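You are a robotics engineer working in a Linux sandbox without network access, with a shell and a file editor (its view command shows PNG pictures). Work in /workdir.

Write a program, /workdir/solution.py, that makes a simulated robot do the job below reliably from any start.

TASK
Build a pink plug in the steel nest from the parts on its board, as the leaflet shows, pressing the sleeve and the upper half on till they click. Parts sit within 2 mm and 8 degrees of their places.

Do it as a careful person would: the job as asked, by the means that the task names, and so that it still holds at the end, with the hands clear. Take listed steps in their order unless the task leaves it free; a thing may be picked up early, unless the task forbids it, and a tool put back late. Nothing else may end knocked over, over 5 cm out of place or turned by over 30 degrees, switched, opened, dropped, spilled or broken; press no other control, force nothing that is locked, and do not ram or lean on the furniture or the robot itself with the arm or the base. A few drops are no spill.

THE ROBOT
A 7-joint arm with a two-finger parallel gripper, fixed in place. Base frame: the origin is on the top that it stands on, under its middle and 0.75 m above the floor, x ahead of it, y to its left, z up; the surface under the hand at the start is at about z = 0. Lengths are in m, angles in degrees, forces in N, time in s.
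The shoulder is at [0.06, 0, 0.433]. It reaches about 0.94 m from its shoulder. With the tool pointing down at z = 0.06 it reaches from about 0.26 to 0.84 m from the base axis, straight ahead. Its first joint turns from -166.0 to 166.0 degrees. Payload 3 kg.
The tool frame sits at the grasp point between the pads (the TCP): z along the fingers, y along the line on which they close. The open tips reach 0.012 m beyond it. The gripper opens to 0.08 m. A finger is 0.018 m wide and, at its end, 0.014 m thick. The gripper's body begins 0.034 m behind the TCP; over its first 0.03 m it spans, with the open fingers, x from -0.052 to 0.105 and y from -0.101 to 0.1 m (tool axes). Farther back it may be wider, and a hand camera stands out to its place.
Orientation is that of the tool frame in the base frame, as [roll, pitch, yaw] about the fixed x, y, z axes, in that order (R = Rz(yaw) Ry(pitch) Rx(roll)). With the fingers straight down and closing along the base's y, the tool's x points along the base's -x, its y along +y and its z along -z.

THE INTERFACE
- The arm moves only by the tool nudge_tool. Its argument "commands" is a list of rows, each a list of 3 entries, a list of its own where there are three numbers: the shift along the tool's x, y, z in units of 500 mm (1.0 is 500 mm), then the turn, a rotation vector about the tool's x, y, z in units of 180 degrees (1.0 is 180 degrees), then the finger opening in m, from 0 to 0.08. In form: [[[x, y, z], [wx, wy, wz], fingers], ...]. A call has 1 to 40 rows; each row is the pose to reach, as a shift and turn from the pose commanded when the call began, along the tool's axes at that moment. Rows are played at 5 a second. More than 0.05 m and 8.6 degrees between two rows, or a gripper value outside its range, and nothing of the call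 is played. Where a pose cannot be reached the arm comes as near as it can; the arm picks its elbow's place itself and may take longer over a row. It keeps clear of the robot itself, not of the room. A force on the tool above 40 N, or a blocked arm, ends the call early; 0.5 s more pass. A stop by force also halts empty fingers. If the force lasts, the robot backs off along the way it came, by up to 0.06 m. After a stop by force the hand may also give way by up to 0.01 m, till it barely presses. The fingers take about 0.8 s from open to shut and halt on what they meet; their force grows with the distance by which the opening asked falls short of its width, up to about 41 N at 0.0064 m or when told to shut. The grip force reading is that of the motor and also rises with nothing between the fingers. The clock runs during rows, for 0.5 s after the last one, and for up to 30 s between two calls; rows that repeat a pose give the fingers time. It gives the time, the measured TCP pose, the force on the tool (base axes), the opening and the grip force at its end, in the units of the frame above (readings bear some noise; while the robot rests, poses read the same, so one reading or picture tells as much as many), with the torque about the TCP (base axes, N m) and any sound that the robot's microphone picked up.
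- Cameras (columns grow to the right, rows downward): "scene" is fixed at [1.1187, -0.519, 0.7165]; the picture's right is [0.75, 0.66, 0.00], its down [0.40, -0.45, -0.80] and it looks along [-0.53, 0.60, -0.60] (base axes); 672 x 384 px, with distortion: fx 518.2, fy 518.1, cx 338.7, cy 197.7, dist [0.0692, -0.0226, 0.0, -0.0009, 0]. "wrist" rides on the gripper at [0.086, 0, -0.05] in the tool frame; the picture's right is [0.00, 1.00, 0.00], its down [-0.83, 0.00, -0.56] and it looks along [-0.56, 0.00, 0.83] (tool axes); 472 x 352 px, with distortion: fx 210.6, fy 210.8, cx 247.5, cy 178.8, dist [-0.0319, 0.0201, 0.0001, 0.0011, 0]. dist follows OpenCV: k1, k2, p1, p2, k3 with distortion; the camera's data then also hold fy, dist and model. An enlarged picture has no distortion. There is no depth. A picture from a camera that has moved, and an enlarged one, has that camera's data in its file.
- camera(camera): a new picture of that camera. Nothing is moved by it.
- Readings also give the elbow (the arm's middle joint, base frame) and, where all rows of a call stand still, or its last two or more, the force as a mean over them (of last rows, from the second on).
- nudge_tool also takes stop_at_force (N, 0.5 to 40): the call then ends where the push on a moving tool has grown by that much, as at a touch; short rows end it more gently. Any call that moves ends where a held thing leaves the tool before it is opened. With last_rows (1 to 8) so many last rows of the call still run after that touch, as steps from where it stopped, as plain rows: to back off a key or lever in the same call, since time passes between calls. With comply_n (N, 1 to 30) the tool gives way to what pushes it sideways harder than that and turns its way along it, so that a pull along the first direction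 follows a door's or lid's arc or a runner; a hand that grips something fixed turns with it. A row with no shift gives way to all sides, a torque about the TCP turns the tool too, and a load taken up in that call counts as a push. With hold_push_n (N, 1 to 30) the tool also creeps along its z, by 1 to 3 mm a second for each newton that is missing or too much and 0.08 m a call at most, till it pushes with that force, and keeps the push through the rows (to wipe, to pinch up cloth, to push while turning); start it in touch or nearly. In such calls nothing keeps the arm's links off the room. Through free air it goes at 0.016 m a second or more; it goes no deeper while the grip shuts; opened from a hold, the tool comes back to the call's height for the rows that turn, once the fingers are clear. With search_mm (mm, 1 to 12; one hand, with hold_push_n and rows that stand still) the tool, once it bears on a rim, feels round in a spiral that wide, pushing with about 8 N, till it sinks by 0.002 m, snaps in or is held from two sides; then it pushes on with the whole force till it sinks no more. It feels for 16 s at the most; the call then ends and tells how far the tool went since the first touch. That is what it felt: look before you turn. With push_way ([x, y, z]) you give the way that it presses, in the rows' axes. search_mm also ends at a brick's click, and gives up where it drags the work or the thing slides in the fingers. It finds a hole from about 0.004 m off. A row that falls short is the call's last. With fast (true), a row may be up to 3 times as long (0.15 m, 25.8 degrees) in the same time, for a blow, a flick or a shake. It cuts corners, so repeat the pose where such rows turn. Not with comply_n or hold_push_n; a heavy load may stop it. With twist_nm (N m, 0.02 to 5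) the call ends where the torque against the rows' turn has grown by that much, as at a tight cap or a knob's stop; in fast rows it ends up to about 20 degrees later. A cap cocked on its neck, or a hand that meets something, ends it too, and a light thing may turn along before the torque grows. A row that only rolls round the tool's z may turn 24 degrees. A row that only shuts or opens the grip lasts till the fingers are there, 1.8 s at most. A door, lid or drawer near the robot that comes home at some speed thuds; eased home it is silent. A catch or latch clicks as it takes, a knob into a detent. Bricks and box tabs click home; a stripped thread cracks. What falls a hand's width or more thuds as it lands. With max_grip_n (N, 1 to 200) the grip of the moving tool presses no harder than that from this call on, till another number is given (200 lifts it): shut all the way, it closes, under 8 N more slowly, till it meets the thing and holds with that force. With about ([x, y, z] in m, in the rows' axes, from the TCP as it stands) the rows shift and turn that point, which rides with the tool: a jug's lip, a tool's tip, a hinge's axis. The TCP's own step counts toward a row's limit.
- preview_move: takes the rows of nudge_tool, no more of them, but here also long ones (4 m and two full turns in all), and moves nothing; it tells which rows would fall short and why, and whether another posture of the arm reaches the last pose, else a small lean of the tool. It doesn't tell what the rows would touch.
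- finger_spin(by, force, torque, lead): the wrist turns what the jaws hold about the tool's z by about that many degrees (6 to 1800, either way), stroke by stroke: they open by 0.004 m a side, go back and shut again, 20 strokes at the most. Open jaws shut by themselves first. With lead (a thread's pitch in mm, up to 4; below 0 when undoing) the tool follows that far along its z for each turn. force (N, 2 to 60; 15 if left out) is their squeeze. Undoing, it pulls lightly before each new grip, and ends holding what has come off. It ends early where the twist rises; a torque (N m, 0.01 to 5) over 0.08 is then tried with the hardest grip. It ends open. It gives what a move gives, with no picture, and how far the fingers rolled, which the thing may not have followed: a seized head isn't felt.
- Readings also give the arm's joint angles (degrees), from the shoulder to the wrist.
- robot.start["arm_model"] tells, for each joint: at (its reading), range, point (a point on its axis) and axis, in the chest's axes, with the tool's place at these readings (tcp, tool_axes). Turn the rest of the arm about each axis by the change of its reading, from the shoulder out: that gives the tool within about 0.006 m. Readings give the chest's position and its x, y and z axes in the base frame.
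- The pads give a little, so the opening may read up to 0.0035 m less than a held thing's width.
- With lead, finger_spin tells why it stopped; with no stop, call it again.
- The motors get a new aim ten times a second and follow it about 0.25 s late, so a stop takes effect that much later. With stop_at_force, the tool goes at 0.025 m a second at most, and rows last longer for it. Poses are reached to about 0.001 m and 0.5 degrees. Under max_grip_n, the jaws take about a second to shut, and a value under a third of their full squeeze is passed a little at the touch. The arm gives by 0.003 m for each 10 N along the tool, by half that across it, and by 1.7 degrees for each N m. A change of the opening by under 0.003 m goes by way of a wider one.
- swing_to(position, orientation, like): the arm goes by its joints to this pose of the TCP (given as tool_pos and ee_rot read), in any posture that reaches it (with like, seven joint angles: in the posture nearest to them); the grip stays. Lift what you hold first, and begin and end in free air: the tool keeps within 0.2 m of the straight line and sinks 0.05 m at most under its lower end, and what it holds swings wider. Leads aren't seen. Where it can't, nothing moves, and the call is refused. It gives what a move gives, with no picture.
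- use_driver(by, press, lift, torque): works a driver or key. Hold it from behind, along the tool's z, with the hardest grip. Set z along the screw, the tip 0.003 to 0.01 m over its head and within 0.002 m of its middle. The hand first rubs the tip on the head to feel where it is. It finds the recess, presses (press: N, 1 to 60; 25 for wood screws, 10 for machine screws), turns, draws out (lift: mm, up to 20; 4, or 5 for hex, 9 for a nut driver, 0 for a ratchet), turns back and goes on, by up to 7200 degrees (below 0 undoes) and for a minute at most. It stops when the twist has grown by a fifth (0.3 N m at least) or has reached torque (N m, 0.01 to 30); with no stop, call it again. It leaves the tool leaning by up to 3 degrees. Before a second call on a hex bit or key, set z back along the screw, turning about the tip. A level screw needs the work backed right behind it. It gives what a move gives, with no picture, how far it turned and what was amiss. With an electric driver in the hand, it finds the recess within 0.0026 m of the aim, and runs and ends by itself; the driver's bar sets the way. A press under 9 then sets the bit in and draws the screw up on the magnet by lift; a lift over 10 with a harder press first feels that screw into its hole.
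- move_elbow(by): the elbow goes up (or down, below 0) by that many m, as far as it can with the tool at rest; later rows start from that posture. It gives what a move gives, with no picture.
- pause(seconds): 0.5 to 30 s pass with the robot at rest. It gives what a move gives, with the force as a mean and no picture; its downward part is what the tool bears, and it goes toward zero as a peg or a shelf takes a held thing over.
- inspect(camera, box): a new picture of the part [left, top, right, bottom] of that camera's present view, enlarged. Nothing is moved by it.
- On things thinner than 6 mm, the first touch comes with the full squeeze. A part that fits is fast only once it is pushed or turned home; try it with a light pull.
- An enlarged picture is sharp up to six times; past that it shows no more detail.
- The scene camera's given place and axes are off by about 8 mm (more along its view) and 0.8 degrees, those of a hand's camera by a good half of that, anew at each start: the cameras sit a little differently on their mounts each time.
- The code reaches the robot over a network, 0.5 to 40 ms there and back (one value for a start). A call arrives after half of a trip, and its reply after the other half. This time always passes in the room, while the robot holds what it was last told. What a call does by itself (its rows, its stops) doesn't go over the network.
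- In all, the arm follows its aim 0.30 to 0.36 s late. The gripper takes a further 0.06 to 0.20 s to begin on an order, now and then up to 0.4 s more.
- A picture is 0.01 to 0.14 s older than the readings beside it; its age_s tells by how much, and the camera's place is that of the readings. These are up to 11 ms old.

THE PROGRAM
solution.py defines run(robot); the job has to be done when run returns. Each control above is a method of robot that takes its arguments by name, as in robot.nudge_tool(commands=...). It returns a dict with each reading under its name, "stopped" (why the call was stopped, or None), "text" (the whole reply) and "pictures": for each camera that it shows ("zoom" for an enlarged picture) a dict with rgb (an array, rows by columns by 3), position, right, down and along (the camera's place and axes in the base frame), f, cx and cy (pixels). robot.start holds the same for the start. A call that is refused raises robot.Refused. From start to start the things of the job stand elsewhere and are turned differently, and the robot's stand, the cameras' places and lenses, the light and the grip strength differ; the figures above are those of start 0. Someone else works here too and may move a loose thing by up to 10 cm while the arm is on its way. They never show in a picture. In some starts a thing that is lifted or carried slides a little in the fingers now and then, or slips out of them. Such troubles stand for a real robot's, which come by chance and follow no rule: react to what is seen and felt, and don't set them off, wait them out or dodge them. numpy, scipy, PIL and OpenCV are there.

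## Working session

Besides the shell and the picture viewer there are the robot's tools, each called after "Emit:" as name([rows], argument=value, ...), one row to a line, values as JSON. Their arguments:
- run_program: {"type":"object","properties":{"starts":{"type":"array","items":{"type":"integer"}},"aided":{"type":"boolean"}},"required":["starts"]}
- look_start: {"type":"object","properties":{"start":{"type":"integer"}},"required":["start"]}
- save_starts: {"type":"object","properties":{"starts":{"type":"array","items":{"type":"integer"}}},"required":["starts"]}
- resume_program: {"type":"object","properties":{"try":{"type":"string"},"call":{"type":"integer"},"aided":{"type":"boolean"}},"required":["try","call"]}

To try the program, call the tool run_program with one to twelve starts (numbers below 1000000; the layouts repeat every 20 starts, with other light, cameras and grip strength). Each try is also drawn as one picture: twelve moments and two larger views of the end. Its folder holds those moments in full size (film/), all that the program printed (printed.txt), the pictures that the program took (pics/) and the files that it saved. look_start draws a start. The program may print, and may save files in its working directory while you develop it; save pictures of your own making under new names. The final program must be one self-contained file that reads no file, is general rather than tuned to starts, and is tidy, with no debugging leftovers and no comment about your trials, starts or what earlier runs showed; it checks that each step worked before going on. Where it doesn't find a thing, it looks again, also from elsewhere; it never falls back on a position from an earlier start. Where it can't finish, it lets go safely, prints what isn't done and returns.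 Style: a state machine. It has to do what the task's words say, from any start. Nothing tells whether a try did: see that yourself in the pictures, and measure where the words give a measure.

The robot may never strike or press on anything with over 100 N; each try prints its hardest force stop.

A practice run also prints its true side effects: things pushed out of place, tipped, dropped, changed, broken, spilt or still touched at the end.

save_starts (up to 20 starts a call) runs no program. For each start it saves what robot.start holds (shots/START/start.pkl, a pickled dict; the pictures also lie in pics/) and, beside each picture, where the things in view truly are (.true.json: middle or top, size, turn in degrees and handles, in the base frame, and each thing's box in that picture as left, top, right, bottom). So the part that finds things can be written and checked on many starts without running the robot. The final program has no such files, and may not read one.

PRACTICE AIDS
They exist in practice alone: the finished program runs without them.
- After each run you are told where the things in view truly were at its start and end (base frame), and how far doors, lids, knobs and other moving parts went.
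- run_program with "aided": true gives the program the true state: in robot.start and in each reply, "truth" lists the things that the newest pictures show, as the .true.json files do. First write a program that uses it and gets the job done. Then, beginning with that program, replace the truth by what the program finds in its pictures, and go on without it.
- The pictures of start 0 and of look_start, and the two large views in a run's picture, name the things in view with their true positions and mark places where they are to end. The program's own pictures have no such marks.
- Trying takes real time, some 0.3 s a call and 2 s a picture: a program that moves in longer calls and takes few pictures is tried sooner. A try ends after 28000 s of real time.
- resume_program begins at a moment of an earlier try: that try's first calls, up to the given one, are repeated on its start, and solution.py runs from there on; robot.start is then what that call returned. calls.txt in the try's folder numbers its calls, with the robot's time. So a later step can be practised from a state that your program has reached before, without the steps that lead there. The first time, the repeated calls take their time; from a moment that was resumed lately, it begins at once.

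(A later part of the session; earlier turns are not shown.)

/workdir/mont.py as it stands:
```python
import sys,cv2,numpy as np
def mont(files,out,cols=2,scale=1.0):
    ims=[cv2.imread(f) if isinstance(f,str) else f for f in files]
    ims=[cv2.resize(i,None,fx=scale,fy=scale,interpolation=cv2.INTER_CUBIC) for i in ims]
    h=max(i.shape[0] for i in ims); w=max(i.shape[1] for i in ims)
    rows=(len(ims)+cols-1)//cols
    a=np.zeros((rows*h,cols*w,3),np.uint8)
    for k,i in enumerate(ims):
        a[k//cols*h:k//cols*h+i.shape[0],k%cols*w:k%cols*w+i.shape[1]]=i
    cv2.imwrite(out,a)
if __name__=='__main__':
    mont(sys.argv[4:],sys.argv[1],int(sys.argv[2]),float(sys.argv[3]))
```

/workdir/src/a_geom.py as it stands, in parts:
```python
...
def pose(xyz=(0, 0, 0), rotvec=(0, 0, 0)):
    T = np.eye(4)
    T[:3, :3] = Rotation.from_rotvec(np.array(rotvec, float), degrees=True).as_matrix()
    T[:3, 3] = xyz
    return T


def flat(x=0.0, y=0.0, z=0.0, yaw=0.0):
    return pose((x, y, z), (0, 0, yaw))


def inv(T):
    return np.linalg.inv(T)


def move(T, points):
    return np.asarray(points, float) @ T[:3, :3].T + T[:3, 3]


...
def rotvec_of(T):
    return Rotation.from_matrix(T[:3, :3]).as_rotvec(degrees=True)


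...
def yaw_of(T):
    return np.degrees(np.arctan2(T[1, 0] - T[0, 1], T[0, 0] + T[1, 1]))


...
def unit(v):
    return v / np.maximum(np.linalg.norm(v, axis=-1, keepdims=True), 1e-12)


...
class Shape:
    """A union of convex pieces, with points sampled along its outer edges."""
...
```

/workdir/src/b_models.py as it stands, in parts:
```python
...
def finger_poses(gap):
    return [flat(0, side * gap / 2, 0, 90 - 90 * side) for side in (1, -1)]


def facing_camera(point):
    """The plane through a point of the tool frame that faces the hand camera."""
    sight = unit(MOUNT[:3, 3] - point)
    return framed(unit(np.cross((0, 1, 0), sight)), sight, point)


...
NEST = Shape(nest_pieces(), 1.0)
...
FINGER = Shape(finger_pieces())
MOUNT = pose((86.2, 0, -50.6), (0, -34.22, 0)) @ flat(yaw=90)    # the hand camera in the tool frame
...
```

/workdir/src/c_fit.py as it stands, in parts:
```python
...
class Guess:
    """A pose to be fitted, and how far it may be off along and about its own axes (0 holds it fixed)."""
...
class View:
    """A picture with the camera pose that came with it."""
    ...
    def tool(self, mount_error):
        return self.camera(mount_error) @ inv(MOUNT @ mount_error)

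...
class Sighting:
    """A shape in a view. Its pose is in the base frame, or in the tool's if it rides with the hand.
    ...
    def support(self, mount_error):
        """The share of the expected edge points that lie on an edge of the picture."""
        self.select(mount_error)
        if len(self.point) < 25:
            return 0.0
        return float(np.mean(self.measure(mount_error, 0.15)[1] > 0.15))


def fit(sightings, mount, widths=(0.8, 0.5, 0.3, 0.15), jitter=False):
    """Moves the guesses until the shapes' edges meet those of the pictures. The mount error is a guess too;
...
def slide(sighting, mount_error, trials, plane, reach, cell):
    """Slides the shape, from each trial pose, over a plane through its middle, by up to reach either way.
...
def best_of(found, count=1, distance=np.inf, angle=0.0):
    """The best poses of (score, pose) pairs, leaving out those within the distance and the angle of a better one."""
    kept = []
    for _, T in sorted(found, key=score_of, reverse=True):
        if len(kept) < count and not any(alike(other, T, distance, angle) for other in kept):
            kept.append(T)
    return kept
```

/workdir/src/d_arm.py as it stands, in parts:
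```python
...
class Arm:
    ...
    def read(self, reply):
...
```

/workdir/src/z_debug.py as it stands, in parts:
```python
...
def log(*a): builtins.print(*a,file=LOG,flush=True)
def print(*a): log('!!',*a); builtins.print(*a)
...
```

```bash
cd /workdir && for s in 40 44 45 46 47 48 49; do echo == $s; grep -h "PROBE" runs/041_start$s/log.txt | cut -c1-150; grep -h -A2 "check \[sleeve" runs/041_start$s/log.txt | grep see | head -2; done
```

```text
== 40
PROBE sleeve 0 [2. 0. 0. 0. 0. 0.] [ 1.62 -0.33  1.17 -0.09  0.06  0.02] [-2.5 -0.1 -0.4] True
PROBE upper 0 27.3 (-1.6  1.6) 5.0 | (-1.2  1.8) 4.8 | ( 0.0  0.8) 3.5 | ( 1.3  1.6) 5.2 | ( 2.0  1.9) 5.2 False
PROBE upper 0 27.3 (-1.8  0.6) 5.1 | (-0.7  0.0) 2.7 | (-0.2  0.6) 5.0 | ( 0.9  0.7) 5.0 | ( 1.9  0.9) 5.0 False
PROBE upper 0 27.3 (-1.3 -0.3) 5.1 | (-0.6 -0.1) 1.7 | ( 0.2  0.1) 5.1 | ( 0.9  0.1) 5.0 | ( 1.9  0.1) 4.8 False
PROBE upper 0 27.3 (-1.2 -0.9) 3.5 | (-0.5 -1.1) 2.8 | (-0.2 -0.9) 2.3 | ( 1.5 -0.9) 4.9 | ( 1.8 -0.8) 5.1 False
PROBE upper 0 27.3 (-1.5 -1.4) 3.6 | (-0.5 -1.1) 2.4 | (-0.3 -1.0) 2.4 | ( 0.2 -1.6) 5.8 | ( 1.4 -1.8) 6.8 False
    see 49 low [ 1.29 -1.1  21.93 -0.02 -0.1   0.28] 0.73
    see 50 slv [  1.56 -30.3   29.93   0.09   0.04  -0.24] 0.81
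== 44
PROBE sleeve 2 [0.  1.8 0.  0.  0.  0. ] [-0.64  0.84  1.94  0.04 -0.11  0.04] [-1.7 -1.4 -1.1] True
PROBE upper 2 27.3 (-1.4  1.4) 5.9 | (-0.7  1.7) 5.7 | (-0.2  1.4) 4.7 | ( 0.4  1.8) 5.8 | ( 1.3  1.4) 5.7 False
PROBE upper 2 27.3 (-1.7  0.9) 7.5 | (-0.6  0.5) 7.3 | (-0.3  0.4) 6.1 | ( 0.9  0.8) 6.8 | ( 0.9  0.3) 6.2 False
PROBE upper 2 27.3 (-1.4 -0.2) 7.5 | (-0.6  0.1) 7.3 | (-0.2 -0.1) 7.4 | ( 0.8 -0.0) 5.9 | ( 1.7  0.1) 7.2 False
PROBE upper 2 27.3 (-1.6 -0.6) 7.2 | (-0.8 -0.7) 7.3 | ( 0.2 -0.8) 6.6 | ( 0.6 -0.6) 5.1 | ( 1.0 -0.6) 6.6 False
PROBE upper 2 27.3 (-1.0 -1.2) 6.3 | (-0.8 -1.6) 6.5 | ( 0.4 -1.2) 4.7 | ( 0.6 -1.4) 6.6 | ( 1.0 -1.4) 6.6 False
    see 93 low [ 2.24  0.11 21.91 -0.04 -0.04  0.38] 0.69
    see 94 slv [  2.65 -29.18  29.96  -0.03   0.07   0.26] 0.85
== 45
PROBE sleeve 3 [ 0.  -2.1  0.   0.   0.   0. ] [-0.36 -1.47  0.65  0.1   0.01 -0.08] [-1.2  2.4 -1.4] True
PROBE upper 3 42.7 (-1.6  1.3) 6.0 | (-0.6  1.3) 4.2 | ( 0.2  1.6) 6.7 | ( 1.1  1.5) 6.7 | ( 1.6  1.8) 6.7 False
PROBE upper 3 42.7 (-1.1  1.2) 3.9 | (-0.6  0.9) 6.6 | ( 0.3  0.8) 6.6 | ( 1.0  0.8) 6.9 | ( 1.5  0.8) 6.7 False
PROBE upper 3 42.7 (-1.4  0.3) 3.9 | (-1.0  0.3) 4.2 | (-0.1  0.4) 4.1 | ( 0.6  0.6) 3.8 | ( 1.1  0.0) 4.3 False
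PROBE upper 3 42.7 (-1.5 -0.2) 5.0 | (-1.0 -0.1) 4.7 | (-0.1 -0.4) 4.6 | ( 0.6 -0.5) 4.6 | ( 1.2 -0.6) 4.7 False
PROBE upper 3 42.7 (-1.9 -1.2) 5.8 | (-0.6 -1.0) 5.6 | (-0.1 -1.1) 5.5 | ( 1.0 -1.2) 6.0 | ( 1.3 -1.2) 5.4 False
    see 53 low [ 0.68 -1.8  21.7  -0.02  0.    0.05] 0.79
    see 54 slv [  0.79 -30.96  29.74   0.03   0.18   0.14] 0.89
== 46
PROBE sleeve 4 [ 0.  0.  0.  0. 14.  0.] [-0.29  0.01  3.95  0.16 13.86  0.16] [-1.3  -0.12  2.65] False
PROBE sleeve 4 [ 0.  0.  0.  0. 12.  0.] [-0.22  0.22  3.95  0.19 12.06  0.15] [-1.7 -0.4  1.6] False
PROBE sleeve 4 [ 0.  0.  0.  0. 10.  0.] [-0.36 -0.1   3.15  0.11  9.86  0.24] [-1.46 -0.43  2.57] False
PROBE sleeve 4 [0. 0. 0. 0. 8. 0.] [-0.46 -0.39  2.98  0.14  7.95  0.23] [-1.31 -0.29  2.82] False
PROBE sleeve 4 [0. 0. 0. 0. 6. 0.] [-0.16  0.04  2.82  0.27  6.05  0.22] [-1.01 -0.18  2.46] False
PROBE sleeve 4 [0. 0. 0. 0. 4. 0.] [-0.61  0.32  2.97  0.2   3.95  0.12] [-1.9  0.1  2.7] True
PROBE upper 4 27.3 (-1.6  1.3) 5.4 | (-0.8  1.4) 5.5 | (-0.1  1.4) 3.8 | ( 1.2  1.4) 5.5 | ( 1.9  2.0) 5.7 False
PROBE upper 4 27.3 (-1.6  0.6) 5.5 | (-1.1  0.8) 5.5 | (-0.1  0.3) 2.5 | ( 0.6  0.7) 5.6 | ( 1.4  0.6) 5.7 False
PROBE upper 4 27.3 (-1.2 -0.1) 5.3 | (-0.6 -0.1) 5.4 | (-0.1 -0.1) 2.4 | ( 0.8 -0.1) 5.4 | ( 1.2  0.1) 5.5 False
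PROBE upper 4 27.3 (-1.2 -0.7) 3.5 | (-0.5 -0.7) 2.4 | (-0.1 -0.8) 2.0 | ( 0.8 -0.5) 5.6 | ( 1.5 -0.6) 5.6 False
PROBE upper 4 27.3 (-1.2 -1.2) 3.6 | (-0.8 -1.1) 2.7 | (-0.1 -1.4) 3.6 | ( 0.5 -1.1) 3.0 | ( 1.5 -1.6) 4.5 False
    see 47 low [ 1.65 -0.97 21.87  0.02 -0.08 -0.28] 0.7
    see 48 slv [  1.36 -30.15  29.8    0.1    0.13  -3.07] 0.87
== 47
PROBE sleeve 5 [  0.   0.   0.   0. -14.   0.] [  0.24   0.24   1.45  -0.01 -13.64  -0.13] [-0.05 -0.19  2.87] False
PROBE sleeve 5 [  0.   0.   0.   0. -12.   0.] [ -0.02   0.04   1.27  -0.02 -12.04  -0.13] [0.49 0.17 2.79] False
PROBE sleeve 5 [  0.   0.   0.   0. -10.   0.] [ 0.4   0.19  0.67  0.18 -9.94 -0.11] [ 0.07 -0.13  2.44] False
PROBE sleeve 5 [ 0.  0.  0.  0. -8.  0.] [ 0.19 -0.01  0.51  0.18 -8.14 -0.11] [-0.12  0.35  2.73] False
PROBE sleeve 5 [ 0.  0.  0.  0. -6.  0.] [-0.22  0.24  0.24 -0.02 -5.94 -0.13] [-0.49 -0.29  3.05] False
PROBE sleeve 5 [ 0.  0.  0.  0. -4.  0.] [-0.15  0.25  0.5  -0.01 -4.04  0.17] [-0.1  0.1  1.3] True
PROBE upper 5 42.7 (-1.3  1.3) 5.3 | (-0.6  1.6) 3.9 | ( 0.2  1.2) 3.5 | ( 0.9  1.8) 5.3 | ( 1.7  1.6) 5.4 False
PROBE upper 5 42.7 (-1.8  0.6) 5.2 | (-1.5  0.6) 2.4 | (-0.2  0.8) 5.1 | ( 0.9  0.8) 5.2 | ( 1.3  0.6) 5.0 False
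PROBE upper 5 42.7 (-1.8  0.2) 5.1 | (-1.1  0.2) 1.9 | ( 0.0 -0.6) 5.3 | ( 0.8  0.2) 5.1 | ( 1.4 -0.0) 5.3 False
PROBE upper 5 42.7 (-1.6 -0.4) 3.0 | (-0.5 -0.5) 3.2 | ( 0.0 -0.6) 5.2 | ( 0.6 -0.7) 5.0 | ( 1.1 -0.4) 5.2 False
PROBE upper 5 42.7 (-1.5 -1.1) 3.5 | (-1.0 -1.4) 3.3 | (-0.3 -1.2) 3.4 | ( 0.2 -1.3) 3.7 | ( 1.1 -1.6) 4.6 False
    see 43 low [ 0.5  -1.78 21.76 -0.01  0.   -0.48] 0.77
    see 44 slv [  0.28 -30.95  29.81   0.07   0.32   0.09] 0.95
== 48
PROBE sleeve 6 [ 0.  0.  0.  0.  0. 10.] [ 0.55 -0.16  0.51  0.07 -0.14 10.11] [-0.3 -0.2  0.6] True
    see 45 low [ 0.1  -1.44 21.73  0.01  0.03  0.08] 0.79
    see 46 slv [  1.6  -30.54  29.78   0.02   0.1    9.7 ] 0.96
== 49
PROBE sleeve 7 [0. 0. 0. 8. 0. 0.] [-0.4   0.15 -0.97  8.11  0.17 -0.02] [-0.16 -0.25  1.8 ] False
PROBE sleeve 7 [0.  0.  0.  6.9 0.  0. ] [-0.53 -0.28 -0.91  6.71  0.28  0.  ] [-0.12  0.    2.05] False
PROBE sleeve 7 [0.  0.  0.  5.7 0.  0. ] [-0.13 -0.43 -1.04  5.61 -0.11 -0.06] [-0.29 -0.02  2.47] False
PROBE sleeve 7 [0.  0.  0.  4.6 0.  0. ] [-0.09 -0.31  0.23  4.41 -0.29 -0.03] [-0.3 -0.8 -0.1] True
PROBE upper 7 42.7 (-1.1  1.7) 3.9 | (-0.7  0.5) 3.3 | ( 0.1  1.6) 4.9 | ( 0.7  1.8) 5.0 | ( 1.9  1.7) 5.3 False
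PROBE upper 7 42.7 (-1.3  0.3) 5.1 | (-0.8  0.7) 2.8 | (-0.1  0.6) 5.2 | ( 0.8  0.9) 5.6 | ( 1.6  0.6) 5.2 False
PROBE upper 7 42.7 (-1.6  0.0) 5.0 | (-0.8 -0.2) 1.8 | ( 0.1 -0.2) 5.3 | ( 0.6  0.1) 5.2 | ( 1.8 -0.3) 5.3 False
PROBE upper 7 42.7 (-1.4 -1.0) 2.3 | (-0.6 -0.8) 5.0 | ( 0.4 -0.9) 5.1 | ( 0.7 -1.0) 5.4 | ( 1.7 -0.6) 5.3 False
PROBE upper 7 42.7 (-1.4 -1.1) 2.5 | (-0.9 -1.0) 2.4 | (-0.2 -1.1) 3.2 | ( 0.2 -1.4) 3.4 | ( 1.5 -1.4) 4.5 False
    see 43 low [ 0.79 -1.02 21.76 -0.   -0.06  0.24] 0.81
    see 44 slv [  0.88 -30.24  29.83   0.12   0.26  -0.06] 0.92
```

```bash
cd /workdir && grep -v preview runs/041_start44/log.txt | cut -c1-150 | awk '/carry \[first pin\]/{f=1} /approach \[sleeve/{f=0} f' | grep -E "insert|call [0-9]+ [0-9.]+ F|let go|vs seat \[|!!|low" | head -50; grep -E "examine|see.*pin" runs/041_start41/log.txt | head
```

```text
    see 14 low [ 1.08 -0.74 21.71  0.05 -0.06 -0.58] 0.7
    held 15 [-0.06  0.02  0.08  0.14  0.12  0.29] 0.91 bite 1.96 gap 28.3 vs seat [-0.13  0.02  4.62  0.26 -0.04  0.03]
    see 16 low [ 1.51 -0.95 21.68  0.05 -0.06 -1.26] 0.64
    held 17 [-0.02  0.01  0.01  0.02  0.04  0.04] 0.91 bite 1.97 gap 28.3 vs seat [0.11 0.11 4.74 0.28 0.02 0.23]
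    see 18 low [ 1.66 -0.77 21.65  0.05 -0.06 -1.37] 0.62
insert [first pin] call 64 t 76.4 cpu 5
      call 65 77.7 F [-0.4, 0.2, 1.0] z 0.0516 gap 0.0283 None stopped in row 3: the force on the tool changed by as much a
!! first pin, insert: it does not go in
    see 20 low [ 1.18 -0.97 21.76  0.04 -0.05 -0.52] 0.69
    held 21 [-0.07  0.08  0.07  0.24  0.08  0.25] 0.92 bite 1.95 gap 28.3 vs seat [-0.23  0.53  5.39  0.34 -0.    0.11]
    see 22 low [ 1.49 -0.73 21.74  0.04 -0.05 -1.13] 0.63
    held 23 [-0.06  0.04  0.05  0.01 -0.06  0.02] 0.89 bite 2.0 gap 28.3 vs seat [ 0.21 -0.41  5.37  0.12  0.05 -0.13]
    see 24 low [ 1.55 -0.99 21.75  0.04 -0.05 -1.  ] 0.66
    held 25 [-0.15  0.02  0.09 -0.02  0.13 -0.16] 0.88 bite 2.1 gap 28.3 vs seat [-0.06 -0.04  5.34  0.1   0.19 -0.43]
    see 26 low [ 1.62 -1.   21.73  0.04 -0.05 -1.18] 0.67
insert [first pin] call 83 t 95.6 cpu 6
      call 84 97.4 F [-0.6, 0.4, 0.8] z 0.0517 gap 0.0283 None stopped in row 6: the force on the tool changed by as much a
      call 85 98.7 F [-0.4, 0.25, 2.98] z 0.0516 gap 0.0283 None 
!! first pin, insert: it does not go in
      call 92 111.0 F [0.1, -0.76, 2.35] z 0.0342 gap 0.0283 None stopped in row 17: the force on the tool changed by as much 
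    let go at [ 95.98 -34.62  11.03   0.19   0.25  -0.05] vs seat [ 88.71 -53.88 -12.85   0.14   0.31   1.13] [ 0.1  -0.76  2.35] False
    see 29 low [ 1.14 -1.22 22.07 -0.24 -0.16 -0.48] 0.68
    see 32 low [-0.2  -1.13 23.1  -0.38 -0.37 -0.67] 0.76
    held 33 [ 0.26 -0.03 -0.18  0.08 -0.17  0.07] 0.94 bite 1.28 gap 28.3 vs seat [ 0.26  0.31  4.33 -0.05 -0.28 -0.06]
    see 34 low [ 0.19 -1.05 23.26 -0.38 -0.38 -1.  ] 0.74
    held 35 [ 0.31  0.01 -0.17  0.05 -0.72  0.18] 0.95 bite 1.09 gap 28.3 vs seat [ 0.42 -0.3   4.63  0.08 -0.89  0.34]
    see 36 low [ 0.08 -1.15 23.31 -0.38 -0.37 -0.87] 0.74
    held 37 [-0.04 -0.   -0.02  0.    0.29 -0.02] 0.96 bite 1.07 gap 28.3 vs seat [-0.35  0.25  5.46 -0.18  0.06  0.18]
    see 38 low [ 0.04 -0.96 23.41 -0.38 -0.37 -0.79] 0.73
    held 39 [ 0.05 -0.   -0.05  0.01  0.31 -0.07] 0.9 bite 1.02 gap 28.3 vs seat [ 0.3   0.05  4.83 -0.18  0.36  0.02]
    see 40 low [ 0.11 -0.93 23.5  -0.38 -0.37 -0.75] 0.77
    held 41 [-0.02 -0.01 -0.01 -0.03  0.14 -0.04] 0.93 bite 1.02 gap 28.3 vs seat [ 0.22 -0.06  4.47  0.24  0.33 -0.06]
    see 42 low [ 0.01 -0.98 23.6  -0.38 -0.37 -0.48] 0.75
insert [first pin] call 155 t 184.7 cpu 12
      call 156 187.4 F [-0.3, -0.3, 1.1] z 0.0512 gap 0.0283 None stopped in row 11: the force on the tool changed by as much 
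      call 157 188.6 F [-0.42, 0.13, 2.68] z 0.0511 gap 0.0283 None 
    let go at [ 6.79 21.26 26.64 -0.51 -0.06 -0.72] vs seat [ 0.29  0.07  1.04 -0.13  0.31 -0.24] [-0.42  0.13  2.68] False
      call 158 190.1 F [-0.73, 0.31, 2.95] z 0.0511 gap 0.0352 None 
    see 43 low [ 1.15 -1.35 22.07 -0.23 -0.55 -0.71] 0.64
    see 46 low [ 1.3  -1.26 21.87 -0.23  0.22 -0.51] 0.68
    follow [ 0.38 -0.84 21.75 -0.   -0.   -0.47]
    see 50 low [ 1.46 -1.36 21.87  0.03  0.   -0.49] 0.73
    held 51 [-0.13  0.1   0.1   0.03  0.21 -0.07] 0.91 bite 1.71 gap 28.3 vs seat [-0.06 -0.04  5.22 -0.02  0.03 -0.23]
    see 52 low [ 1.85 -1.64 21.86  0.03  0.   -0.34] 0.55
    held 53 [-0.25 -0.    0.16  0.12  0.21 -0.15] 0.92 bite 1.84 gap 28.3 vs seat [ 0.08  0.35  6.11  0.08  0.22 -0.06]
    see 54 low [ 1.86 -1.32 21.87  0.03  0.   -0.4 ] 0.59
insert [second pin] call 185 t 218.5 cpu 14
      call 186 220.7 F [-0.4, -0.2, 0.7] z 0.0516 gap 0.0283 None stopped in row 8: the force on the tool changed by as much a
!! second pin, insert: it does not go in
    see 56 low [ 1.87 -1.41 21.83  0.01 -0.01 -0.49] 0.72
    see 11 pin [ 95.74 -34.81   9.91   0.01   0.     0.27] 0.9
    see 12 pin [ 95.73 -34.83   9.72   0.01  -0.     0.34] 0.91
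    examine [ 78. -20.   6.] -> [ 69.84 -12.89   2.05 -30.54  87.03  20.89] tilt 91 483 0.86
    examine [ 78. -20.   6.] -> [ 69.91 -12.92   2.17 -30.55  87.17  20.78] tilt 92 489 0.86
    examine [ 78. -20.   6.] -> [ 69.77 -12.86   2.15 -30.5   87.04  20.91] tilt 91 490 0.87
    examine [ 78. -20.   6.] -> [ 69.68 -12.87   2.4  -30.62  87.2   20.67] tilt 92 513 0.88
    examine [ 78. -20.   6.] -> [ 69.84 -12.94   2.14 -30.47  86.87  20.8 ] tilt 91 485 0.86
    examine [ 78. -20.   6.] -> [ 69.9  -12.81   1.94 -30.53  87.02  20.81] tilt 91 491 0.87
    examine [ 78. -20.   6.] -> [ 69.75 -13.     2.43 -30.59  87.25  20.7 ] tilt 92 524 0.89
    examine [ 78. -20.   6.] -> [ 69.85 -12.98   2.11 -30.53  87.01  20.76] tilt 91 493 0.87
```

```bash
cd /workdir && grep -v preview runs/041_start44/log.txt | cut -c1-150 | head -48; python3 mont.py /tmp/m.png 2 0.9 runs/041_start44/o018_* runs/041_start44/o040_* runs/041_start44/o029_* runs/041_start44/o052_*
```

```text
survey [lower half] call 0 t 0 cpu 1
    nest? [454.  68.   9.   0.   0.   0.] [456.18  69.85   4.55  -0.07   0.02   0.53] 0.88
    nest? [456.18  69.85   4.55  -0.07   0.02   0.53] [460.17  69.78   1.72  -0.04  -0.04   0.24] 0.89
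calibrate [lower half] call 9 t 5.7 cpu 1
    mount [-3.05  2.8  -3.91  0.52  0.39  0.56] nest [460.84  69.79   7.34   0.33  -0.08   0.13]
approach [lower half] call 16 t 12.4 cpu 2
    grasp 0.6 axis [1. 0. 0.] 27.3 direct True open 37.3 [-115.    -22.4    23.76    0.     -0.     90.  ]
    see 1 low [-114.83  -26.24   11.37   -0.12   -0.     -0.1 ] 0.86
grasp [lower half] call 19 t 19.4 cpu 2
    grasp 0.6 axis [1. 0. 0.] 27.3 direct True open 37.3 [-114.83  -22.21   25.12   -0.1     0.1    89.9 ]
    see 2 low [-114.79  -26.73   11.89   -0.46   -0.     -0.08] 0.88
    settle 1 [0.6  0.5  0.07]
carry [lower half] call 29 t 33.4 cpu 2
    held 3 [ 0.05 -0.2   0.34 -0.71 -0.   -0.07] 0.91 bite 2.91 gap 27.1 vs seat 
    see 4 nest [-0.2  -0.19  1.36 -0.08  0.19 -0.56] 0.85
align [lower half] call 33 t 35.9 cpu 3
    held 5 [-0.01  0.05  0.01 -0.05  0.03  0.  ] 0.89 bite 2.9 gap 27.1 vs seat [-0.17  0.15 17.06 -0.31  0.36 -0.01]
    see 6 nest [-0.09  0.05  1.55 -0.08  0.19 -0.43] 0.83
insert [lower half] call 35 t 37.4 cpu 3
      call 36 44.5 F [-0.7, 0.7, 0.7] z 0.045 gap 0.0271 None stopped in row 31: the force on the tool changed by as much 
      call 37 45.8 F [-0.87, 0.14, 3.19] z 0.0449 gap 0.0271 None 
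    let go at [-0.19 -1.7  24.36 -0.42  0.43 -0.55] vs seat [-0.16 -0.25  1.06 -0.34  0.24 -0.12] [-0.87  0.14  3.19] False
check [lower half] call 40 t 50.0 cpu 3
    see 7 nest [-0.03  1.53  0.37  0.29  0.23  0.05] 0.66
    see 8 low [ 0.07 -0.58 22.6   0.2  -0.01 -0.59] 0.77
    see 9 nest [-0.2   1.59  0.51  0.16  0.12  0.  ] 0.71
    see 10 low [ 0.03 -0.2  22.26  0.15  0.12 -0.5 ] 0.77
    follow [ 0.19 -1.73 21.75  0.    0.   -0.5 ]
approach [first pin] call 42 t 50.0 cpu 4
    grasp 0.2 axis [0. 1. 0.] 29.0 direct True open 39.0 [ 96.   -34.7   26.77  -0.    -0.    -0.  ]
    see 11 pin [ 96.7  -34.55  10.18   0.     0.03   0.3 ] 0.82
grasp [first pin] call 45 t 55.4 cpu 4
    grasp 0.2 axis [0. 1. 0.] 29.0 direct True open 39.0 [ 96.71 -34.35  26.95   0.     0.03   0.3 ]
    see 12 pin [ 96.33 -34.49  10.6    0.     0.07   0.53] 0.89
    settle 2 [0.36 0.21 0.3 ]
carry [first pin] call 56 t 70.8 cpu 4
    held 13 [-0.04 -0.11  0.23  0.17  1.36  0.12] 0.93 bite 1.92 gap 28.3 vs seat 
    see 14 low [ 1.08 -0.74 21.71  0.05 -0.06 -0.58] 0.7
align [first pin] call 60 t 73.0 cpu 5
    held 15 [-0.06  0.02  0.08  0.14  0.12  0.29] 0.91 bite 1.96 gap 28.3 vs seat [-0.13  0.02  4.62  0.26 -0.04  0.03]
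    see 16 low [ 1.51 -0.95 21.68  0.05 -0.06 -1.26] 0.64
    settle 1 [-0.03 -0.11  0.45]
    held 17 [-0.02  0.01  0.01  0.02  0.04  0.04] 0.91 bite 1.97 gap 28.3 vs seat [0.11 0.11 4.74 0.28 0.02 0.23]
    see 18 low [ 1.66 -0.77 21.65  0.05 -0.06 -1.37] 0.62
insert [first pin] call 64 t 76.4 cpu 5
      call 65 77.7 F [-0.4, 0.2, 1.0] z 0.0516 gap 0.0283 None stopped in row 3: the force on the tool changed by as much a
!! first pin, insert: it does not go in
recover [first pin] call 66 t 78.9 cpu 5
```

View /tmp/m.png

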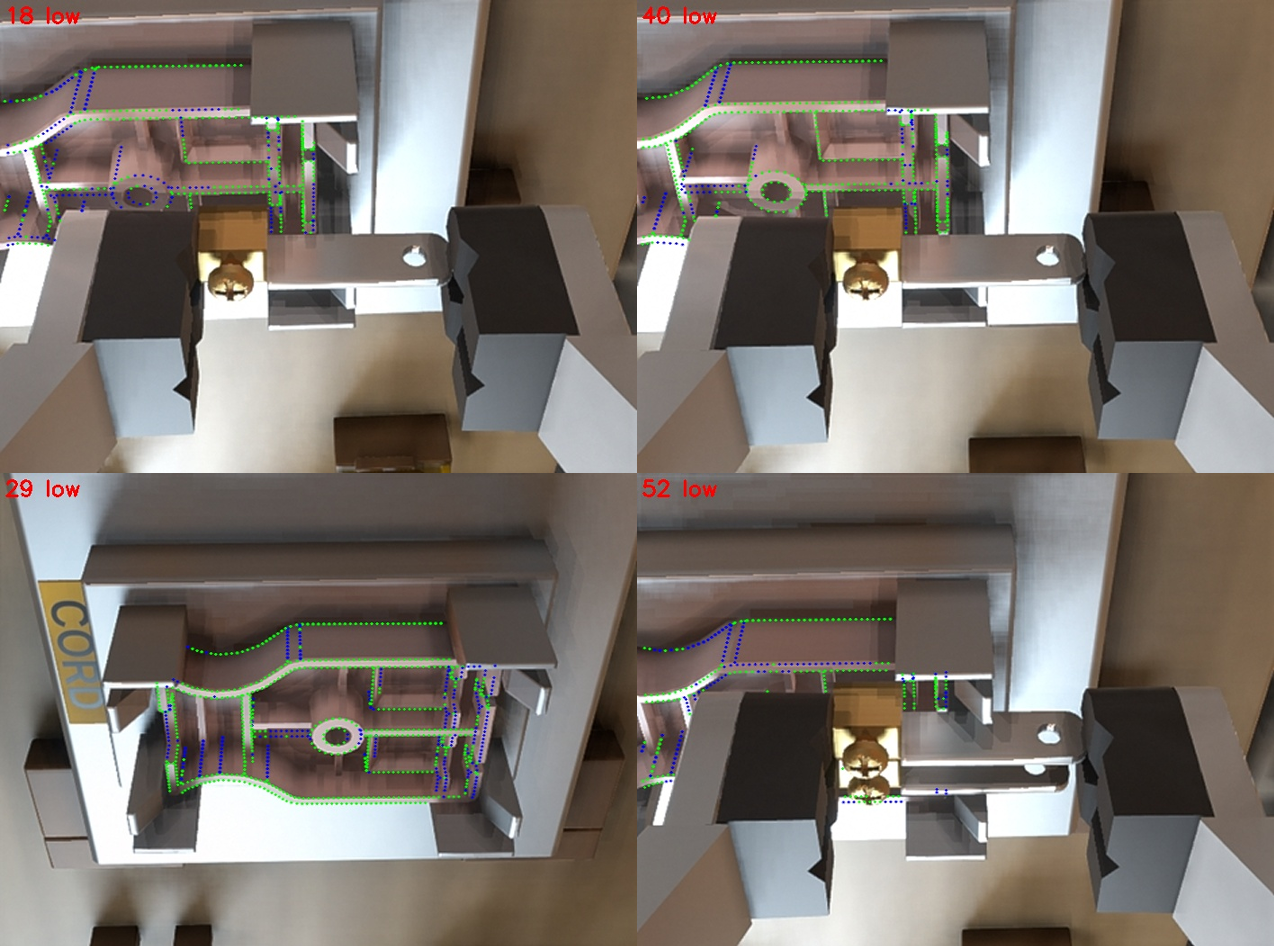

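```bash
cd /workdir && for d in runs/033_start* runs/039_start* runs/041_start*; do echo -n "$(basename $d) "; grep -m1 "    mount" $d/log.txt | tr -d '\n' | cut -c10-140 | tr -d '\n'; grep -E "^calibrate|^approach" $d/log.txt | head -2 | awk '{printf " %s",$5}'; grep -m2 -E "see [0-9]+ nest" $d/log.txt | tail -1 | sed 's/.*nest//' | cut -c1-20; done; ls runs/041_start44/pics | head -20
```

```text
033_start112  [ 3.   -0.71 -0.72  0.19 -0.12  0.21] nest [275.66 373.97   9.2    0.09   0.08  44.79] 9 18 [-0.21  0.06 -0.15 
033_start123  [-2.2   0.57  3.97  0.35  0.31 -0.15] nest [ 339.29 -239.33    8.88    0.1    -0.04  -45.01] 9 18 [ 0.04 -0.34  0.22 
033_start132  [ 0.5   5.07  0.69 -0.36 -0.02 -0.03] nest [274.41 375.06   8.42   0.17  -0.11  44.99] 9 16 [-0.33 -0.34 -0.21 
033_start48  [-3.84 -0.99 -4.24 -0.15  0.16 -0.25] nest [460.55  69.58   9.03   0.15   0.01  -0.02] 9 18 [ 0.15 -0.05  0.19 
033_start51  [ 2.54 -0.65  3.48 -0.09 -0.38 -0.09] nest [ 268.75 -241.03    8.95    0.15   -0.05  -44.99] 9 18 [ 0.12  0.07 -0.16 
033_start52  [ 1.46 -0.85 -7.05 -0.34  0.2  -0.11] nest [275.26 374.06   8.84   0.25   0.06  45.38] 9 18 [ 0.28  0.07  0.32 
033_start68  [ 6.6   3.52  1.36 -0.21 -0.48 -0.56] nest [460.91  70.65   9.14   0.12   0.01  -0.08] 9 18 [ 0.   -0.11 -0.1  
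033_start87  [ 1.63 -2.91 -3.77 -0.16  0.22 -0.24] nest [460.81  69.47   9.17  -0.05  -0.06  -0.04] 9 18 [ 0.12 -0.08 -0.08 
039_start112  [ 2.97 -0.73 -0.72  0.18 -0.11  0.2 ] nest [275.64 373.96   9.22   0.11   0.08  44.8 ] 9 18 [ 0.18 -0.17 -0.04 
039_start51  [ 2.53 -0.66  3.5  -0.1  -0.38 -0.09] nest [ 268.77 -241.      8.92    0.16   -0.06  -44.97] 9 18 [-0.24  0.04 -0.1  
039_start62  [ 4.87 -0.49 -8.73  0.54 -0.01 -0.12] nest [409.76  19.31   8.97   0.08  -0.02   0.14] 9 16 [-0.25  0.16 -0.09 
039_start68  [ 6.66  3.53  1.39 -0.21 -0.5  -0.53] nest [460.9   70.63   9.18   0.13   0.01  -0.1 ] 9 18 [-0.35  0.07  0.04 
039_start70  [-0.09  2.67  1.01 -0.3   0.18  0.21] nest [ 339.8  -240.5     9.12    0.11   -0.13  -44.98] 9 16 [-0.03 -0.51  0.23 
039_start71  [ 1.46  2.57 14.91 -0.11  0.43  0.36] nest [ 269.86 -240.26    8.71   -0.02   -0.19  -45.53] 9 27 [ 0.1  -0.09  0.3  
039_start87  [ 1.61 -2.8  -3.64 -0.14  0.21 -0.27] nest [460.92  69.56   9.1   -0.01  -0.09  -0.01] 9 18 [-0.04 -0.32 -0.12 
039_start91  [-1.73 -0.99 -0.66  0.05 -0.3  -0.06] nest [ 268.06 -239.49    8.85    0.14    0.07  -44.91] 9 18 [ 0.27  0.33  0.03 
041_start40  [ 1.5  -0.71 -2.03  0.05  0.34 -0.02] nest [460.16  68.95   8.13  -0.01   0.08  -0.04] 9 18 [-0.19 -0.27  0.75 
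041_start41  [ 1.55 -3.76  1.99 -0.02 -0.09 -0.12] nest [461.12  69.99   9.03   0.01  -0.05   0.01] 9 16 [-0.27 -0.04 -0.05 
041_start44  [-3.05  2.8  -3.91  0.52  0.39  0.56] nest [460.84  69.79   7.34   0.33  -0.08   0.13] 9 16 [-0.09  0.05  1.55 
041_start45  [-3.68  2.36  6.25 -0.15  0.11  0.1 ] nest [460.32  70.69   9.02   0.01  -0.07   0.04] 9 16 [-0.1   0.14  0.13 
041_start46  [ 1.44  5.53 -7.74  0.48  0.14 -0.35] nest [459.46  69.32   7.69  -0.11  -0.01   0.02] 9 18 [-0.14 -0.36  1.16 
041_start47  [-2.21 -4.61  3.22  0.07  0.14  0.14] nest [460.    71.12   9.02   0.02  -0.06  -0.1 ] 9 16 [ 0.13 -0.5   0.12 
041_start48  [-3.93 -1.09 -4.36 -0.18  0.21 -0.25] nest [460.54  69.63   9.05   0.15  -0.08  -0.01] 9 16 [ 0.06 -0.45  0.16 
041_start49  [-3.96 -1.96  1.54  0.43 -0.04  0.12] nest [460.23  71.14   8.96   0.13   0.05   0.07] 9 18 [-0.26 -0.1   0.26 
000_scene.json
000_scene.png
000_wrist.json
000_wrist.png
003_wrist.json
003_wrist.png
004_zoom.json
004_zoom.png
005_zoom.json
005_zoom.png
009_zoom.json
009_zoom.png
010_zoom.json
010_zoom.png
012_zoom.json
012_zoom.png
013_zoom.json
013_zoom.png
017_zoom.json
017_zoom.png
```

```bash
cd /workdir && cat t20.py | head -30; cat runs/041_start44/pics/012_zoom.json; echo; grep -n "preview" runs/041_start44/log.txt | head -3; grep -h -m1 -B0 "preview" runs/041_start4*/log.txt
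```

```text
import pickle
exec(open('src/a_geom.py').read()); exec(open('src/b_models.py').read()); exec(open('src/c_fit.py').read())
np.set_printoptions(suppress=True,linewidth=200)
def show(T): return np.round(np.r_[T[:3,3],rotvec_of(T)],2)
V=[]
for rgb,C,f,c in pickle.load(open('runs/035_start87/v.pkl','rb')):
    V.append(View(dict(rgb=rgb,f=f[0],fy=f[1],cx=c[0],cy=c[1],right=C[:3,0],down=C[:3,1],along=C[:3,2],position=C[:3,3]/1000)))
M=Guess(np.eye(4))
L=flat(0.4,-1.07,21.75)
G={'nest':(NEST,Guess(np.eye(4))),'low':(LOWER,Guess(L,(1,1,.1,.1,.1,1))),'slv':(SLEEVE,Guess(L@flat(0,-28.8,RIM),(1,1,.5,2,3,2))),'up':(UPPER,Guess(L@pose((0,0.3,2*RIM+4),(-2,0,0))@FLIP,(1,1,1,3,3,2)))}
for it in range(3):
    S=[Sighting(v,s,g,hiders=[(s2,g2.T) for s2,g2 in G.values() if s2 is not s]) for v in V for s,g in G.values()]
    fit(S,M,(0.8,0.5,0.3,0.15) if it==0 else (0.3,0.15),jitter=True)
for k,(s,g) in G.items(): print(k,show(g.T),show(inv(G['low'][1].T)@g.T@(FLIP if k=='up' else np.eye(4))))
print([round(s.support(M.T),2) for s in S])
print('flange in upper',move(inv(G['up'][1].T)@G['slv'][1].T,SLEEVE.pieces[2]).round(2))
ims=[]
for v in V:
    im=cv2.resize((v.rgb[:,:,::-1]*255).astype(np.uint8),None,fx=2,fy=2,interpolation=cv2.INTER_CUBIC)
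    for s in S:
        if s.view is v and s.shape in (UPPER,SLEEVE):
            for p in v.pixels(move(s.frame(M.T)@s.guess.T,s.point)): cv2.circle(im,tuple(((p+0.5)*32-8).astype(int)),16,(0,255,0) if s.shape is UPPER else (255,0,0),-1,cv2.LINE_AA,4)
    ims.append(im)
cv2.imwrite('v.png',np.hstack([ims[0][100:550,250:700],ims[2][200:520,500:944].repeat(1,0) if 0 else ims[2][100:550,494:944]]))
U=G['up'][1].T
def ortho(v,plane,half=70,cell=0.06):
    im,_=v.on_plane(v.rgb,inv(v.camera(M.T))@plane,half,cell)
    im=cv2.resize((im[:,:,::-1]**0.8*255).astype(np.uint8),None,fx=3,fy=3,interpolation=cv2.INTER_CUBIC)
    for k in range(-4,5):
        p=int((half+k/cell+0.5)*3)
{"position": [0.3957, 0.0695, 0.1314], "right": [-0.0044, 1.0, 0.0003], "down": [0.8256, 0.0035, 0.5642], "along": [0.5642, 0.0027, -0.8256], "f": 559.2, "cx": 236.5, "cy": -90.8, "age_s": 0.031}
5:      preview row 2 (row 2: joint 7 at its end (1 is at the shoulder); short by 0.008 m and 105.0 degrees; another posture o
      preview row 2 (row 2: joint 7 at its end (1 is at the shoulder); short by 0.008 m and 105.0 degrees; another posture o
--
      preview row 2 (row 2: joint 7 at its end (1 is at the shoulder); short by 0.008 m and 105.0 degrees; another posture o
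--
      preview row 2 (row 2: joint 7 at its end (1 is at the shoulder); short by 0.008 m and 105.0 degrees; another posture o
--
      preview row 2 (row 2: joint 7 at its end (1 is at the shoulder); short by 0.008 m and 105.0 degrees; another posture o
--
      preview row 2 (row 2: joint 7 at its end (1 is at the shoulder); short by 0.008 m and 105.0 degrees; another posture o
```

```bash
cd /workdir && cat > t22.py <<'EOF'
import glob,re,json,sys
from multiprocessing import Pool
for f in 'a_geom b_models c_fit'.split(): exec(open(f'src/{f}.py').read())
cv2.setNumThreads(1)
np.set_printoptions(suppress=True,linewidth=200)
def show(T): return np.round(np.r_[T[:3,3],rotvec_of(T)],2)
def load(p):
    d=json.load(open(p[:-4]+'.json')); d['rgb']=cv2.imread(p)[:,:,::-1]; return View(d)
def vecs(l): return [np.array([float(x) for x in m.split()]) for m in re.findall(r'\[([-\d. ]*)\]',l)]
def fingers(view,M,gap=30): return [(FINGER, view.tool(M) @ F) for F in finger_poses(gap)]
def case(d):
    L=open(d+'/log.txt').read().split('\n')
    i=[k for k,l in enumerate(L) if l.startswith('calibrate')][0]
    v=vecs(L[i-1])[1]; T=pose(v[:3],v[3:])
    c0=int(L[i].split()[4]); c1=int(next(l for l in L[i+1:] if re.match(r'[a-z]+ \[',l)).split()[4])
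    calls=[l.split() for l in open(d+'/calls.txt')]
    ins=[int(c[0]) for c in calls if c[-1]=='inspect']
    pics=sorted(glob.glob(d+'/pics/*_zoom.png'))
    return T,[load(p) for n,p in zip(ins,pics) if c0<n<=c1]
def calibrate(d):
    T,views=case(d)
    mount=Guess(np.eye(4),(5,5,8,0.6,0.6,0.6))
    nest=Guess(T,(5,5,8,0.2,0.2,3))
    pair = Shape([move(F, piece) for F in finger_poses(30) for piece in FINGER.pieces])
    sightings=[Sighting(views[0],pair,Guess(np.eye(4)),True)]
    plane=facing_camera(pair.middle)
    shift, = best_of(slide(sightings[0], mount.T, [pose(d*plane[:3,2]) for d in range(-18,19,3)], plane, 14, 0.3))
    mount.T = inv(MOUNT) @ inv(shift) @ MOUNT @ mount.T
    fit(sightings, mount, (1.2, 0.8, 0.5, 0.3, 0.15))
    first=show(mount.T); out=[]
    for view in views[1:]:
        rough = Sighting(view, NEST, None, hiders=fingers(view,mount.T))
        trials = [nest.T @ flat(0,0,z,turn) for turn in (-1.5, 0, 1.5) for z in ZS(len(sightings))]
        T, = best_of(slide(rough, mount.T, trials, nest.T @ flat(z=25), 16, 0.5))
        rough.guess = Guess(T, (4, 4, 4, 0.3, 0.3, 1))
        fit([rough], Guess(mount.T), (1, 0.5, 0.3))
        if len(sightings)==1: nest.T=rough.guess.T
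        camera = view.given @ mount.T
        view.jitter.T = inv(camera) @ nest.T @ inv(rough.guess.T) @ camera
        sightings.append(Sighting(view, NEST, nest, hiders=rough.hiders))
        nest.prior = flat(*nest.T[:3,3],yaw_of(nest.T))
        fit(sightings, mount, (0.5, 0.3, 0.15), jitter=True)
        out.append(round(nest.T[2,3],1))
    for k in range(3):
        fit(sightings, mount, (0.5, 0.3, 0.15), jitter=True); out.append(round(nest.T[2,3],1))
    return f'{d[5:]:13}{first[:3]} {show(mount.T)} {show(nest.T)} {np.array(out)} {np.round([s.support(mount.T) for s in sightings],2)}'
def ZS(n): return range(-18,19,3) if n==1 else [0]
if __name__=='__main__':
    D=sorted(glob.glob('runs/033_start*')+glob.glob('runs/039_start[67]*')+glob.glob('runs/041_start*'))
    with Pool(8) as p:
        for r in p.map(calibrate,D): print(r)
EOF
nproc; time python3 t22.py
```

```text
2
033_start112 [ 2.55 -0.47 -0.57] [ 2.84 -0.44 -0.6   0.29 -0.05  0.16] [275.67 373.98   9.15   0.05   0.12  44.86] [8.9 9.1 9.1 9.1 9.1 9.1] [0.93 0.88 0.86 0.91]
033_start123 [-2.11  0.76  4.61] [-2.09  0.9   4.15  0.48  0.26 -0.09] [ 339.3  -239.34    8.78    0.09    0.02  -45.09] [8.5 8.7 8.8 8.8 8.8 8.8] [0.92 0.89 0.88 0.87]
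033_start132 [0.51 5.69 0.21] [ 0.44  5.25  0.78 -0.3  -0.04 -0.05] [274.47 374.96   8.4    0.1   -0.1   45.  ] [8.5 8.4 8.4 8.4 8.4] [0.89 0.88 0.92]
033_start48  [-3.87 -0.89 -4.47] [-3.83 -1.   -4.24 -0.15  0.15 -0.25] [460.55  69.57   9.03   0.13   0.01  -0.02] [9.  9.1 9.  9.  9.  9. ] [0.88 0.89 0.92 0.92]
033_start51  [ 2.48 -0.93  2.59] [ 2.68 -1.03  3.29 -0.25 -0.44 -0.05] [ 268.71 -241.02    9.06    0.1    -0.08  -45.05] [9.4 9.2 9.1 9.1 9.1 9.1] [0.94 0.91 0.92 0.9 ]
033_start52  [ 1.61 -0.33 -7.63] [ 1.44 -0.59 -6.77 -0.26  0.24 -0.08] [275.18 374.1    8.85   0.03   0.06  45.29] [8.6 8.9 8.9 8.9 8.9 8.9] [0.76 0.85 0.85 0.86]
033_start68  [6.14 4.13 1.61] [ 6.27  3.98  1.59 -0.01 -0.34 -0.63] [460.93  70.65   8.98   0.11   0.07   0.05] [8.6 8.9 9.  9.  9.  9. ] [0.87 0.9  0.86 0.91]
033_start87  [ 1.65 -2.32 -3.37] [ 1.59 -2.45 -3.56  0.02  0.24 -0.23] [460.83  69.5    9.04  -0.05   0.02  -0.04] [8.9 9.1 9.  9.  9.  9. ] [0.91 0.92 0.9  0.87]
039_start62  [ 4.83 -0.76 -9.26] [ 5.11 -0.84 -8.99  0.42 -0.13 -0.08] [409.64  19.33   9.11  -0.01  -0.04   0.05] [9.2 9.1 9.1 9.1 9.1] [0.83 0.88 0.84]
039_start68  [6.11 4.12 1.63] [ 6.3   3.98  1.61 -0.02 -0.35 -0.61] [460.92  70.63   9.03   0.12   0.07   0.03] [8.8 9.  9.  9.  9.  9. ] [0.87 0.88 0.85 0.91]
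039_start70  [0.06 3.36 1.58] [ 0.07  3.16  1.42 -0.12  0.1   0.26] [ 339.76 -240.62    8.93    0.16   -0.03  -45.09] [8.7 8.9 8.9 8.9 8.9] [0.91 0.87 0.9 ]
039_start71  [ 1.46  2.91 15.75] [ 1.28  3.2  15.42  0.29  0.46 -0.2 ] [ 269.6  -240.65    7.77   -0.16   -0.19  -44.99] [6.1 7.7 7.8 7.8 7.8] [0.95 0.75 0.84]
041_start40  [ 1.38 -0.06 -1.46] [ 1.64 -0.35 -1.49  0.1   0.26  0.03] [459.95  69.12   8.62   0.08   0.38  -0.13] [6.7 8.  8.5 8.6 8.6 8.6] [0.88 0.81 0.84 0.91]
041_start41  [ 1.54 -4.    0.75] [ 1.7  -4.37  1.62 -0.23 -0.17 -0.1 ] [460.96  70.05   9.22  -0.1   -0.12  -0.05] [9.6 9.2 9.2 9.2 9.2] [0.9  0.87 0.87]
041_start44  [-3.08  1.82 -3.46] [-3.24  1.47 -2.87 -0.42  0.5   0.51] [460.82  70.13   9.29  -0.08  -0.07   0.1 ] [9.2 9.3 9.3 9.3 9.3] [0.85 0.85 0.91]
041_start45  [-3.58  2.42  5.39] [-3.76  1.98  5.98 -0.31  0.15  0.09] [460.26  70.77   9.2   -0.03  -0.13   0.06] [9.4 9.2 9.2 9.2 9.2] [0.87 0.88 0.89]
041_start46  [ 1.85  5.03 -7.01] [ 2.04  4.79 -6.75 -0.11 -0.17 -0.23] [459.39  69.39   8.88   0.03   0.06   0.02] [8.7 8.9 8.9 8.9 8.9 8.9] [0.86 0.86 0.88 0.77]
041_start47  [-2.18 -4.23  3.48] [-2.13 -4.3   3.4   0.19  0.1   0.15] [460.02  71.06   8.92   0.03   0.04  -0.12] [8.7 8.9 8.9 8.9 8.9] [0.91 0.89 0.93]
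041_start48  [-3.84 -0.88 -4.48] [-3.77 -1.08 -4.37 -0.17  0.13 -0.23] [460.48  69.59   9.06   0.06   0.    -0.08] [9.1 9.1 9.1 9.1 9.1] [0.88 0.89 0.91]
041_start49  [-3.99 -1.58  2.42] [-3.8  -1.4   1.77  0.67 -0.1   0.17] [460.26  71.17   8.77   0.13   0.16   0.  ] [8.3 8.6 8.8 8.8 8.8 8.8] [0.88 0.88 0.89 0.89]
real	0m36.475s
user	1m11.409s
sys	0m0.562s
```

```bash
cd /workdir && python3 - <<'EOF'
s=open('t22.py').read()
s=s.replace('''        T, = best_of(slide(rough, mount.T, trials, nest.T @ flat(z=25), 16, 0.5))
        rough.guess = Guess(T, (4, 4, 4, 0.3, 0.3, 1))
        fit([rough], Guess(mount.T), (1, 0.5, 0.3))
''','''        R=[]
        T, = best_of(slide(rough, mount.T, trials, nest.T @ flat(z=25), 16, 0.5))
        sight=unit(move(T,(0,0,25))-view.camera(mount.T)[:3,3])
        for dd in (-4,-2,0,2,4):
            r=Sighting(view,NEST,Guess(pose(dd*sight)@T,(4, 4, 4, 0.3, 0.3, 1)),hiders=rough.hiders)
            fit([r], Guess(mount.T), (0.5, 0.3,0.15)); R.append(r)
        rough=max(R,key=lambda r:r.support(mount.T))
        if len(sightings)==1: out+=[round(r.guess.T[2,3],1) for r in R]
''').replace("range(3):\n        fit","range(1):\n        fit").replace("Pool(8)","Pool(2)").replace("{first[:3]} ","")
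open('t22.py','w').write(s)
EOF
time python3 t22.py
```

```text
033_start112 [ 2.84 -0.44 -0.6   0.29 -0.05  0.16] [275.67 373.98   9.15   0.05   0.12  44.86] [9.  8.9 8.9 8.9 8.4 8.9 9.1 9.1 9.1] [0.93 0.88 0.86 0.91]
033_start123 [-2.09  0.9   4.15  0.48  0.26 -0.09] [ 339.3  -239.34    8.78    0.09    0.02  -45.09] [8.5 8.5 8.  7.  6.2 8.5 8.7 8.8 8.8] [0.92 0.89 0.88 0.87]
033_start132 [ 0.44  5.25  0.78 -0.3  -0.04 -0.05] [274.47 374.96   8.4    0.1   -0.1   45.  ] [8.7 8.7 8.2 7.3 6.4 8.7 8.4 8.4] [0.89 0.88 0.92]
033_start48  [-3.83 -1.   -4.24 -0.15  0.15 -0.25] [460.55  69.57   9.03   0.13   0.01  -0.02] [9.  9.  9.  9.  6.9 9.  9.1 9.  9. ] [0.88 0.89 0.92 0.92]
033_start51  [ 2.68 -1.03  3.29 -0.25 -0.44 -0.05] [ 268.71 -241.02    9.06    0.1    -0.08  -45.05] [9.5 9.4 9.3 7.3 7.  9.4 9.2 9.1 9.1] [0.94 0.91 0.92 0.9 ]
033_start52  [ 1.44 -0.59 -6.77 -0.26  0.24 -0.08] [275.18 374.1    8.85   0.03   0.06  45.29] [9.4 9.2 8.7 8.4 8.2 9.1 8.9 8.9 8.9] [0.75 0.85 0.85 0.86]
033_start68  [ 6.27  3.98  1.59 -0.01 -0.34 -0.63] [460.93  70.65   8.98   0.11   0.07   0.05] [8.9 8.9 8.5 8.2 7.9 8.9 8.9 9.  9. ] [0.87 0.9  0.86 0.91]
033_start87  [ 1.59 -2.45 -3.56  0.02  0.24 -0.23] [460.83  69.5    9.04  -0.05   0.02  -0.04] [8.9 8.9 8.  6.7 6.4 8.9 9.1 9.  9. ] [0.91 0.92 0.9  0.87]
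039_start62  [ 5.11 -0.84 -8.99  0.43 -0.13 -0.08] [409.64  19.33   9.1   -0.01  -0.04   0.05] [9.2 9.2 9.2 9.  8.4 9.2 9.1 9.1] [0.83 0.88 0.83]
039_start68  [ 6.3   3.98  1.61 -0.02 -0.35 -0.61] [460.92  70.63   9.03   0.12   0.07   0.04] [9.  9.  8.6 8.3 8.1 8.8 9.  9.  9. ] [0.87 0.88 0.85 0.91]
039_start70  [ 0.07  3.16  1.42 -0.12  0.1   0.26] [ 339.76 -240.62    8.93    0.16   -0.03  -45.09] [8.8 8.8 8.8 8.3 6.4 8.8 8.9 8.9] [0.91 0.87 0.9 ]
039_start71  [ 1.26  2.82 15.64 -0.02  0.45 -0.23] [ 269.54 -240.19    8.81    0.12   -0.09  -45.04] [8.8 8.8 7.5 6.1 6.1 8.8 8.8 8.8] [0.96 0.89 0.91]
041_start40  [ 1.64 -0.35 -1.49  0.1   0.26  0.03] [459.95  69.12   8.62   0.08   0.38  -0.13] [8.9 8.9 8.3 6.5 6.5 8.8 8.7 8.6 8.6] [0.88 0.82 0.84 0.91]
041_start41  [ 1.7  -4.37  1.62 -0.23 -0.17 -0.1 ] [460.96  70.05   9.22  -0.1   -0.12  -0.05] [9.6 9.6 9.6 8.1 7.4 9.6 9.2 9.2] [0.9  0.87 0.87]
041_start44  [-3.24  1.47 -2.87 -0.42  0.5   0.51] [460.82  70.13   9.29  -0.08  -0.07   0.1 ] [9.6 9.6 8.2 7.6 7.3 9.5 9.3 9.3] [0.85 0.86 0.91]
041_start45  [-3.76  1.98  5.98 -0.31  0.15  0.09] [460.26  70.77   9.2   -0.03  -0.13   0.06] [9.4 9.4 9.4 7.3 6.8 9.4 9.2 9.2] [0.87 0.88 0.89]
041_start46  [ 2.04  4.79 -6.75 -0.11 -0.17 -0.23] [459.39  69.39   8.88   0.03   0.06   0.02] [9.  9.  8.6 6.8 6.5 9.  8.9 8.9 8.9] [0.86 0.86 0.88 0.77]
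041_start47  [-2.13 -4.3   3.4   0.19  0.1   0.15] [460.02  71.06   8.92   0.03   0.04  -0.12] [8.7 8.7 8.5 6.4 6.3 8.7 8.9 8.9] [0.91 0.89 0.93]
041_start48  [-3.77 -1.08 -4.37 -0.17  0.13 -0.23] [460.48  69.59   9.06   0.06   0.    -0.08] [9.1 9.1 9.1 7.6 6.7 9.1 9.1 9.1] [0.88 0.89 0.91]
041_start49  [-3.8  -1.4   1.77  0.67 -0.1   0.17] [460.26  71.17   8.77   0.13   0.16   0.  ] [8.3 8.3 8.2 7.9 6.  8.3 8.6 8.8 8.8] [0.88 0.88 0.89 0.89]
real	0m22.540s
user	0m42.879s
sys	0m0.287s
```

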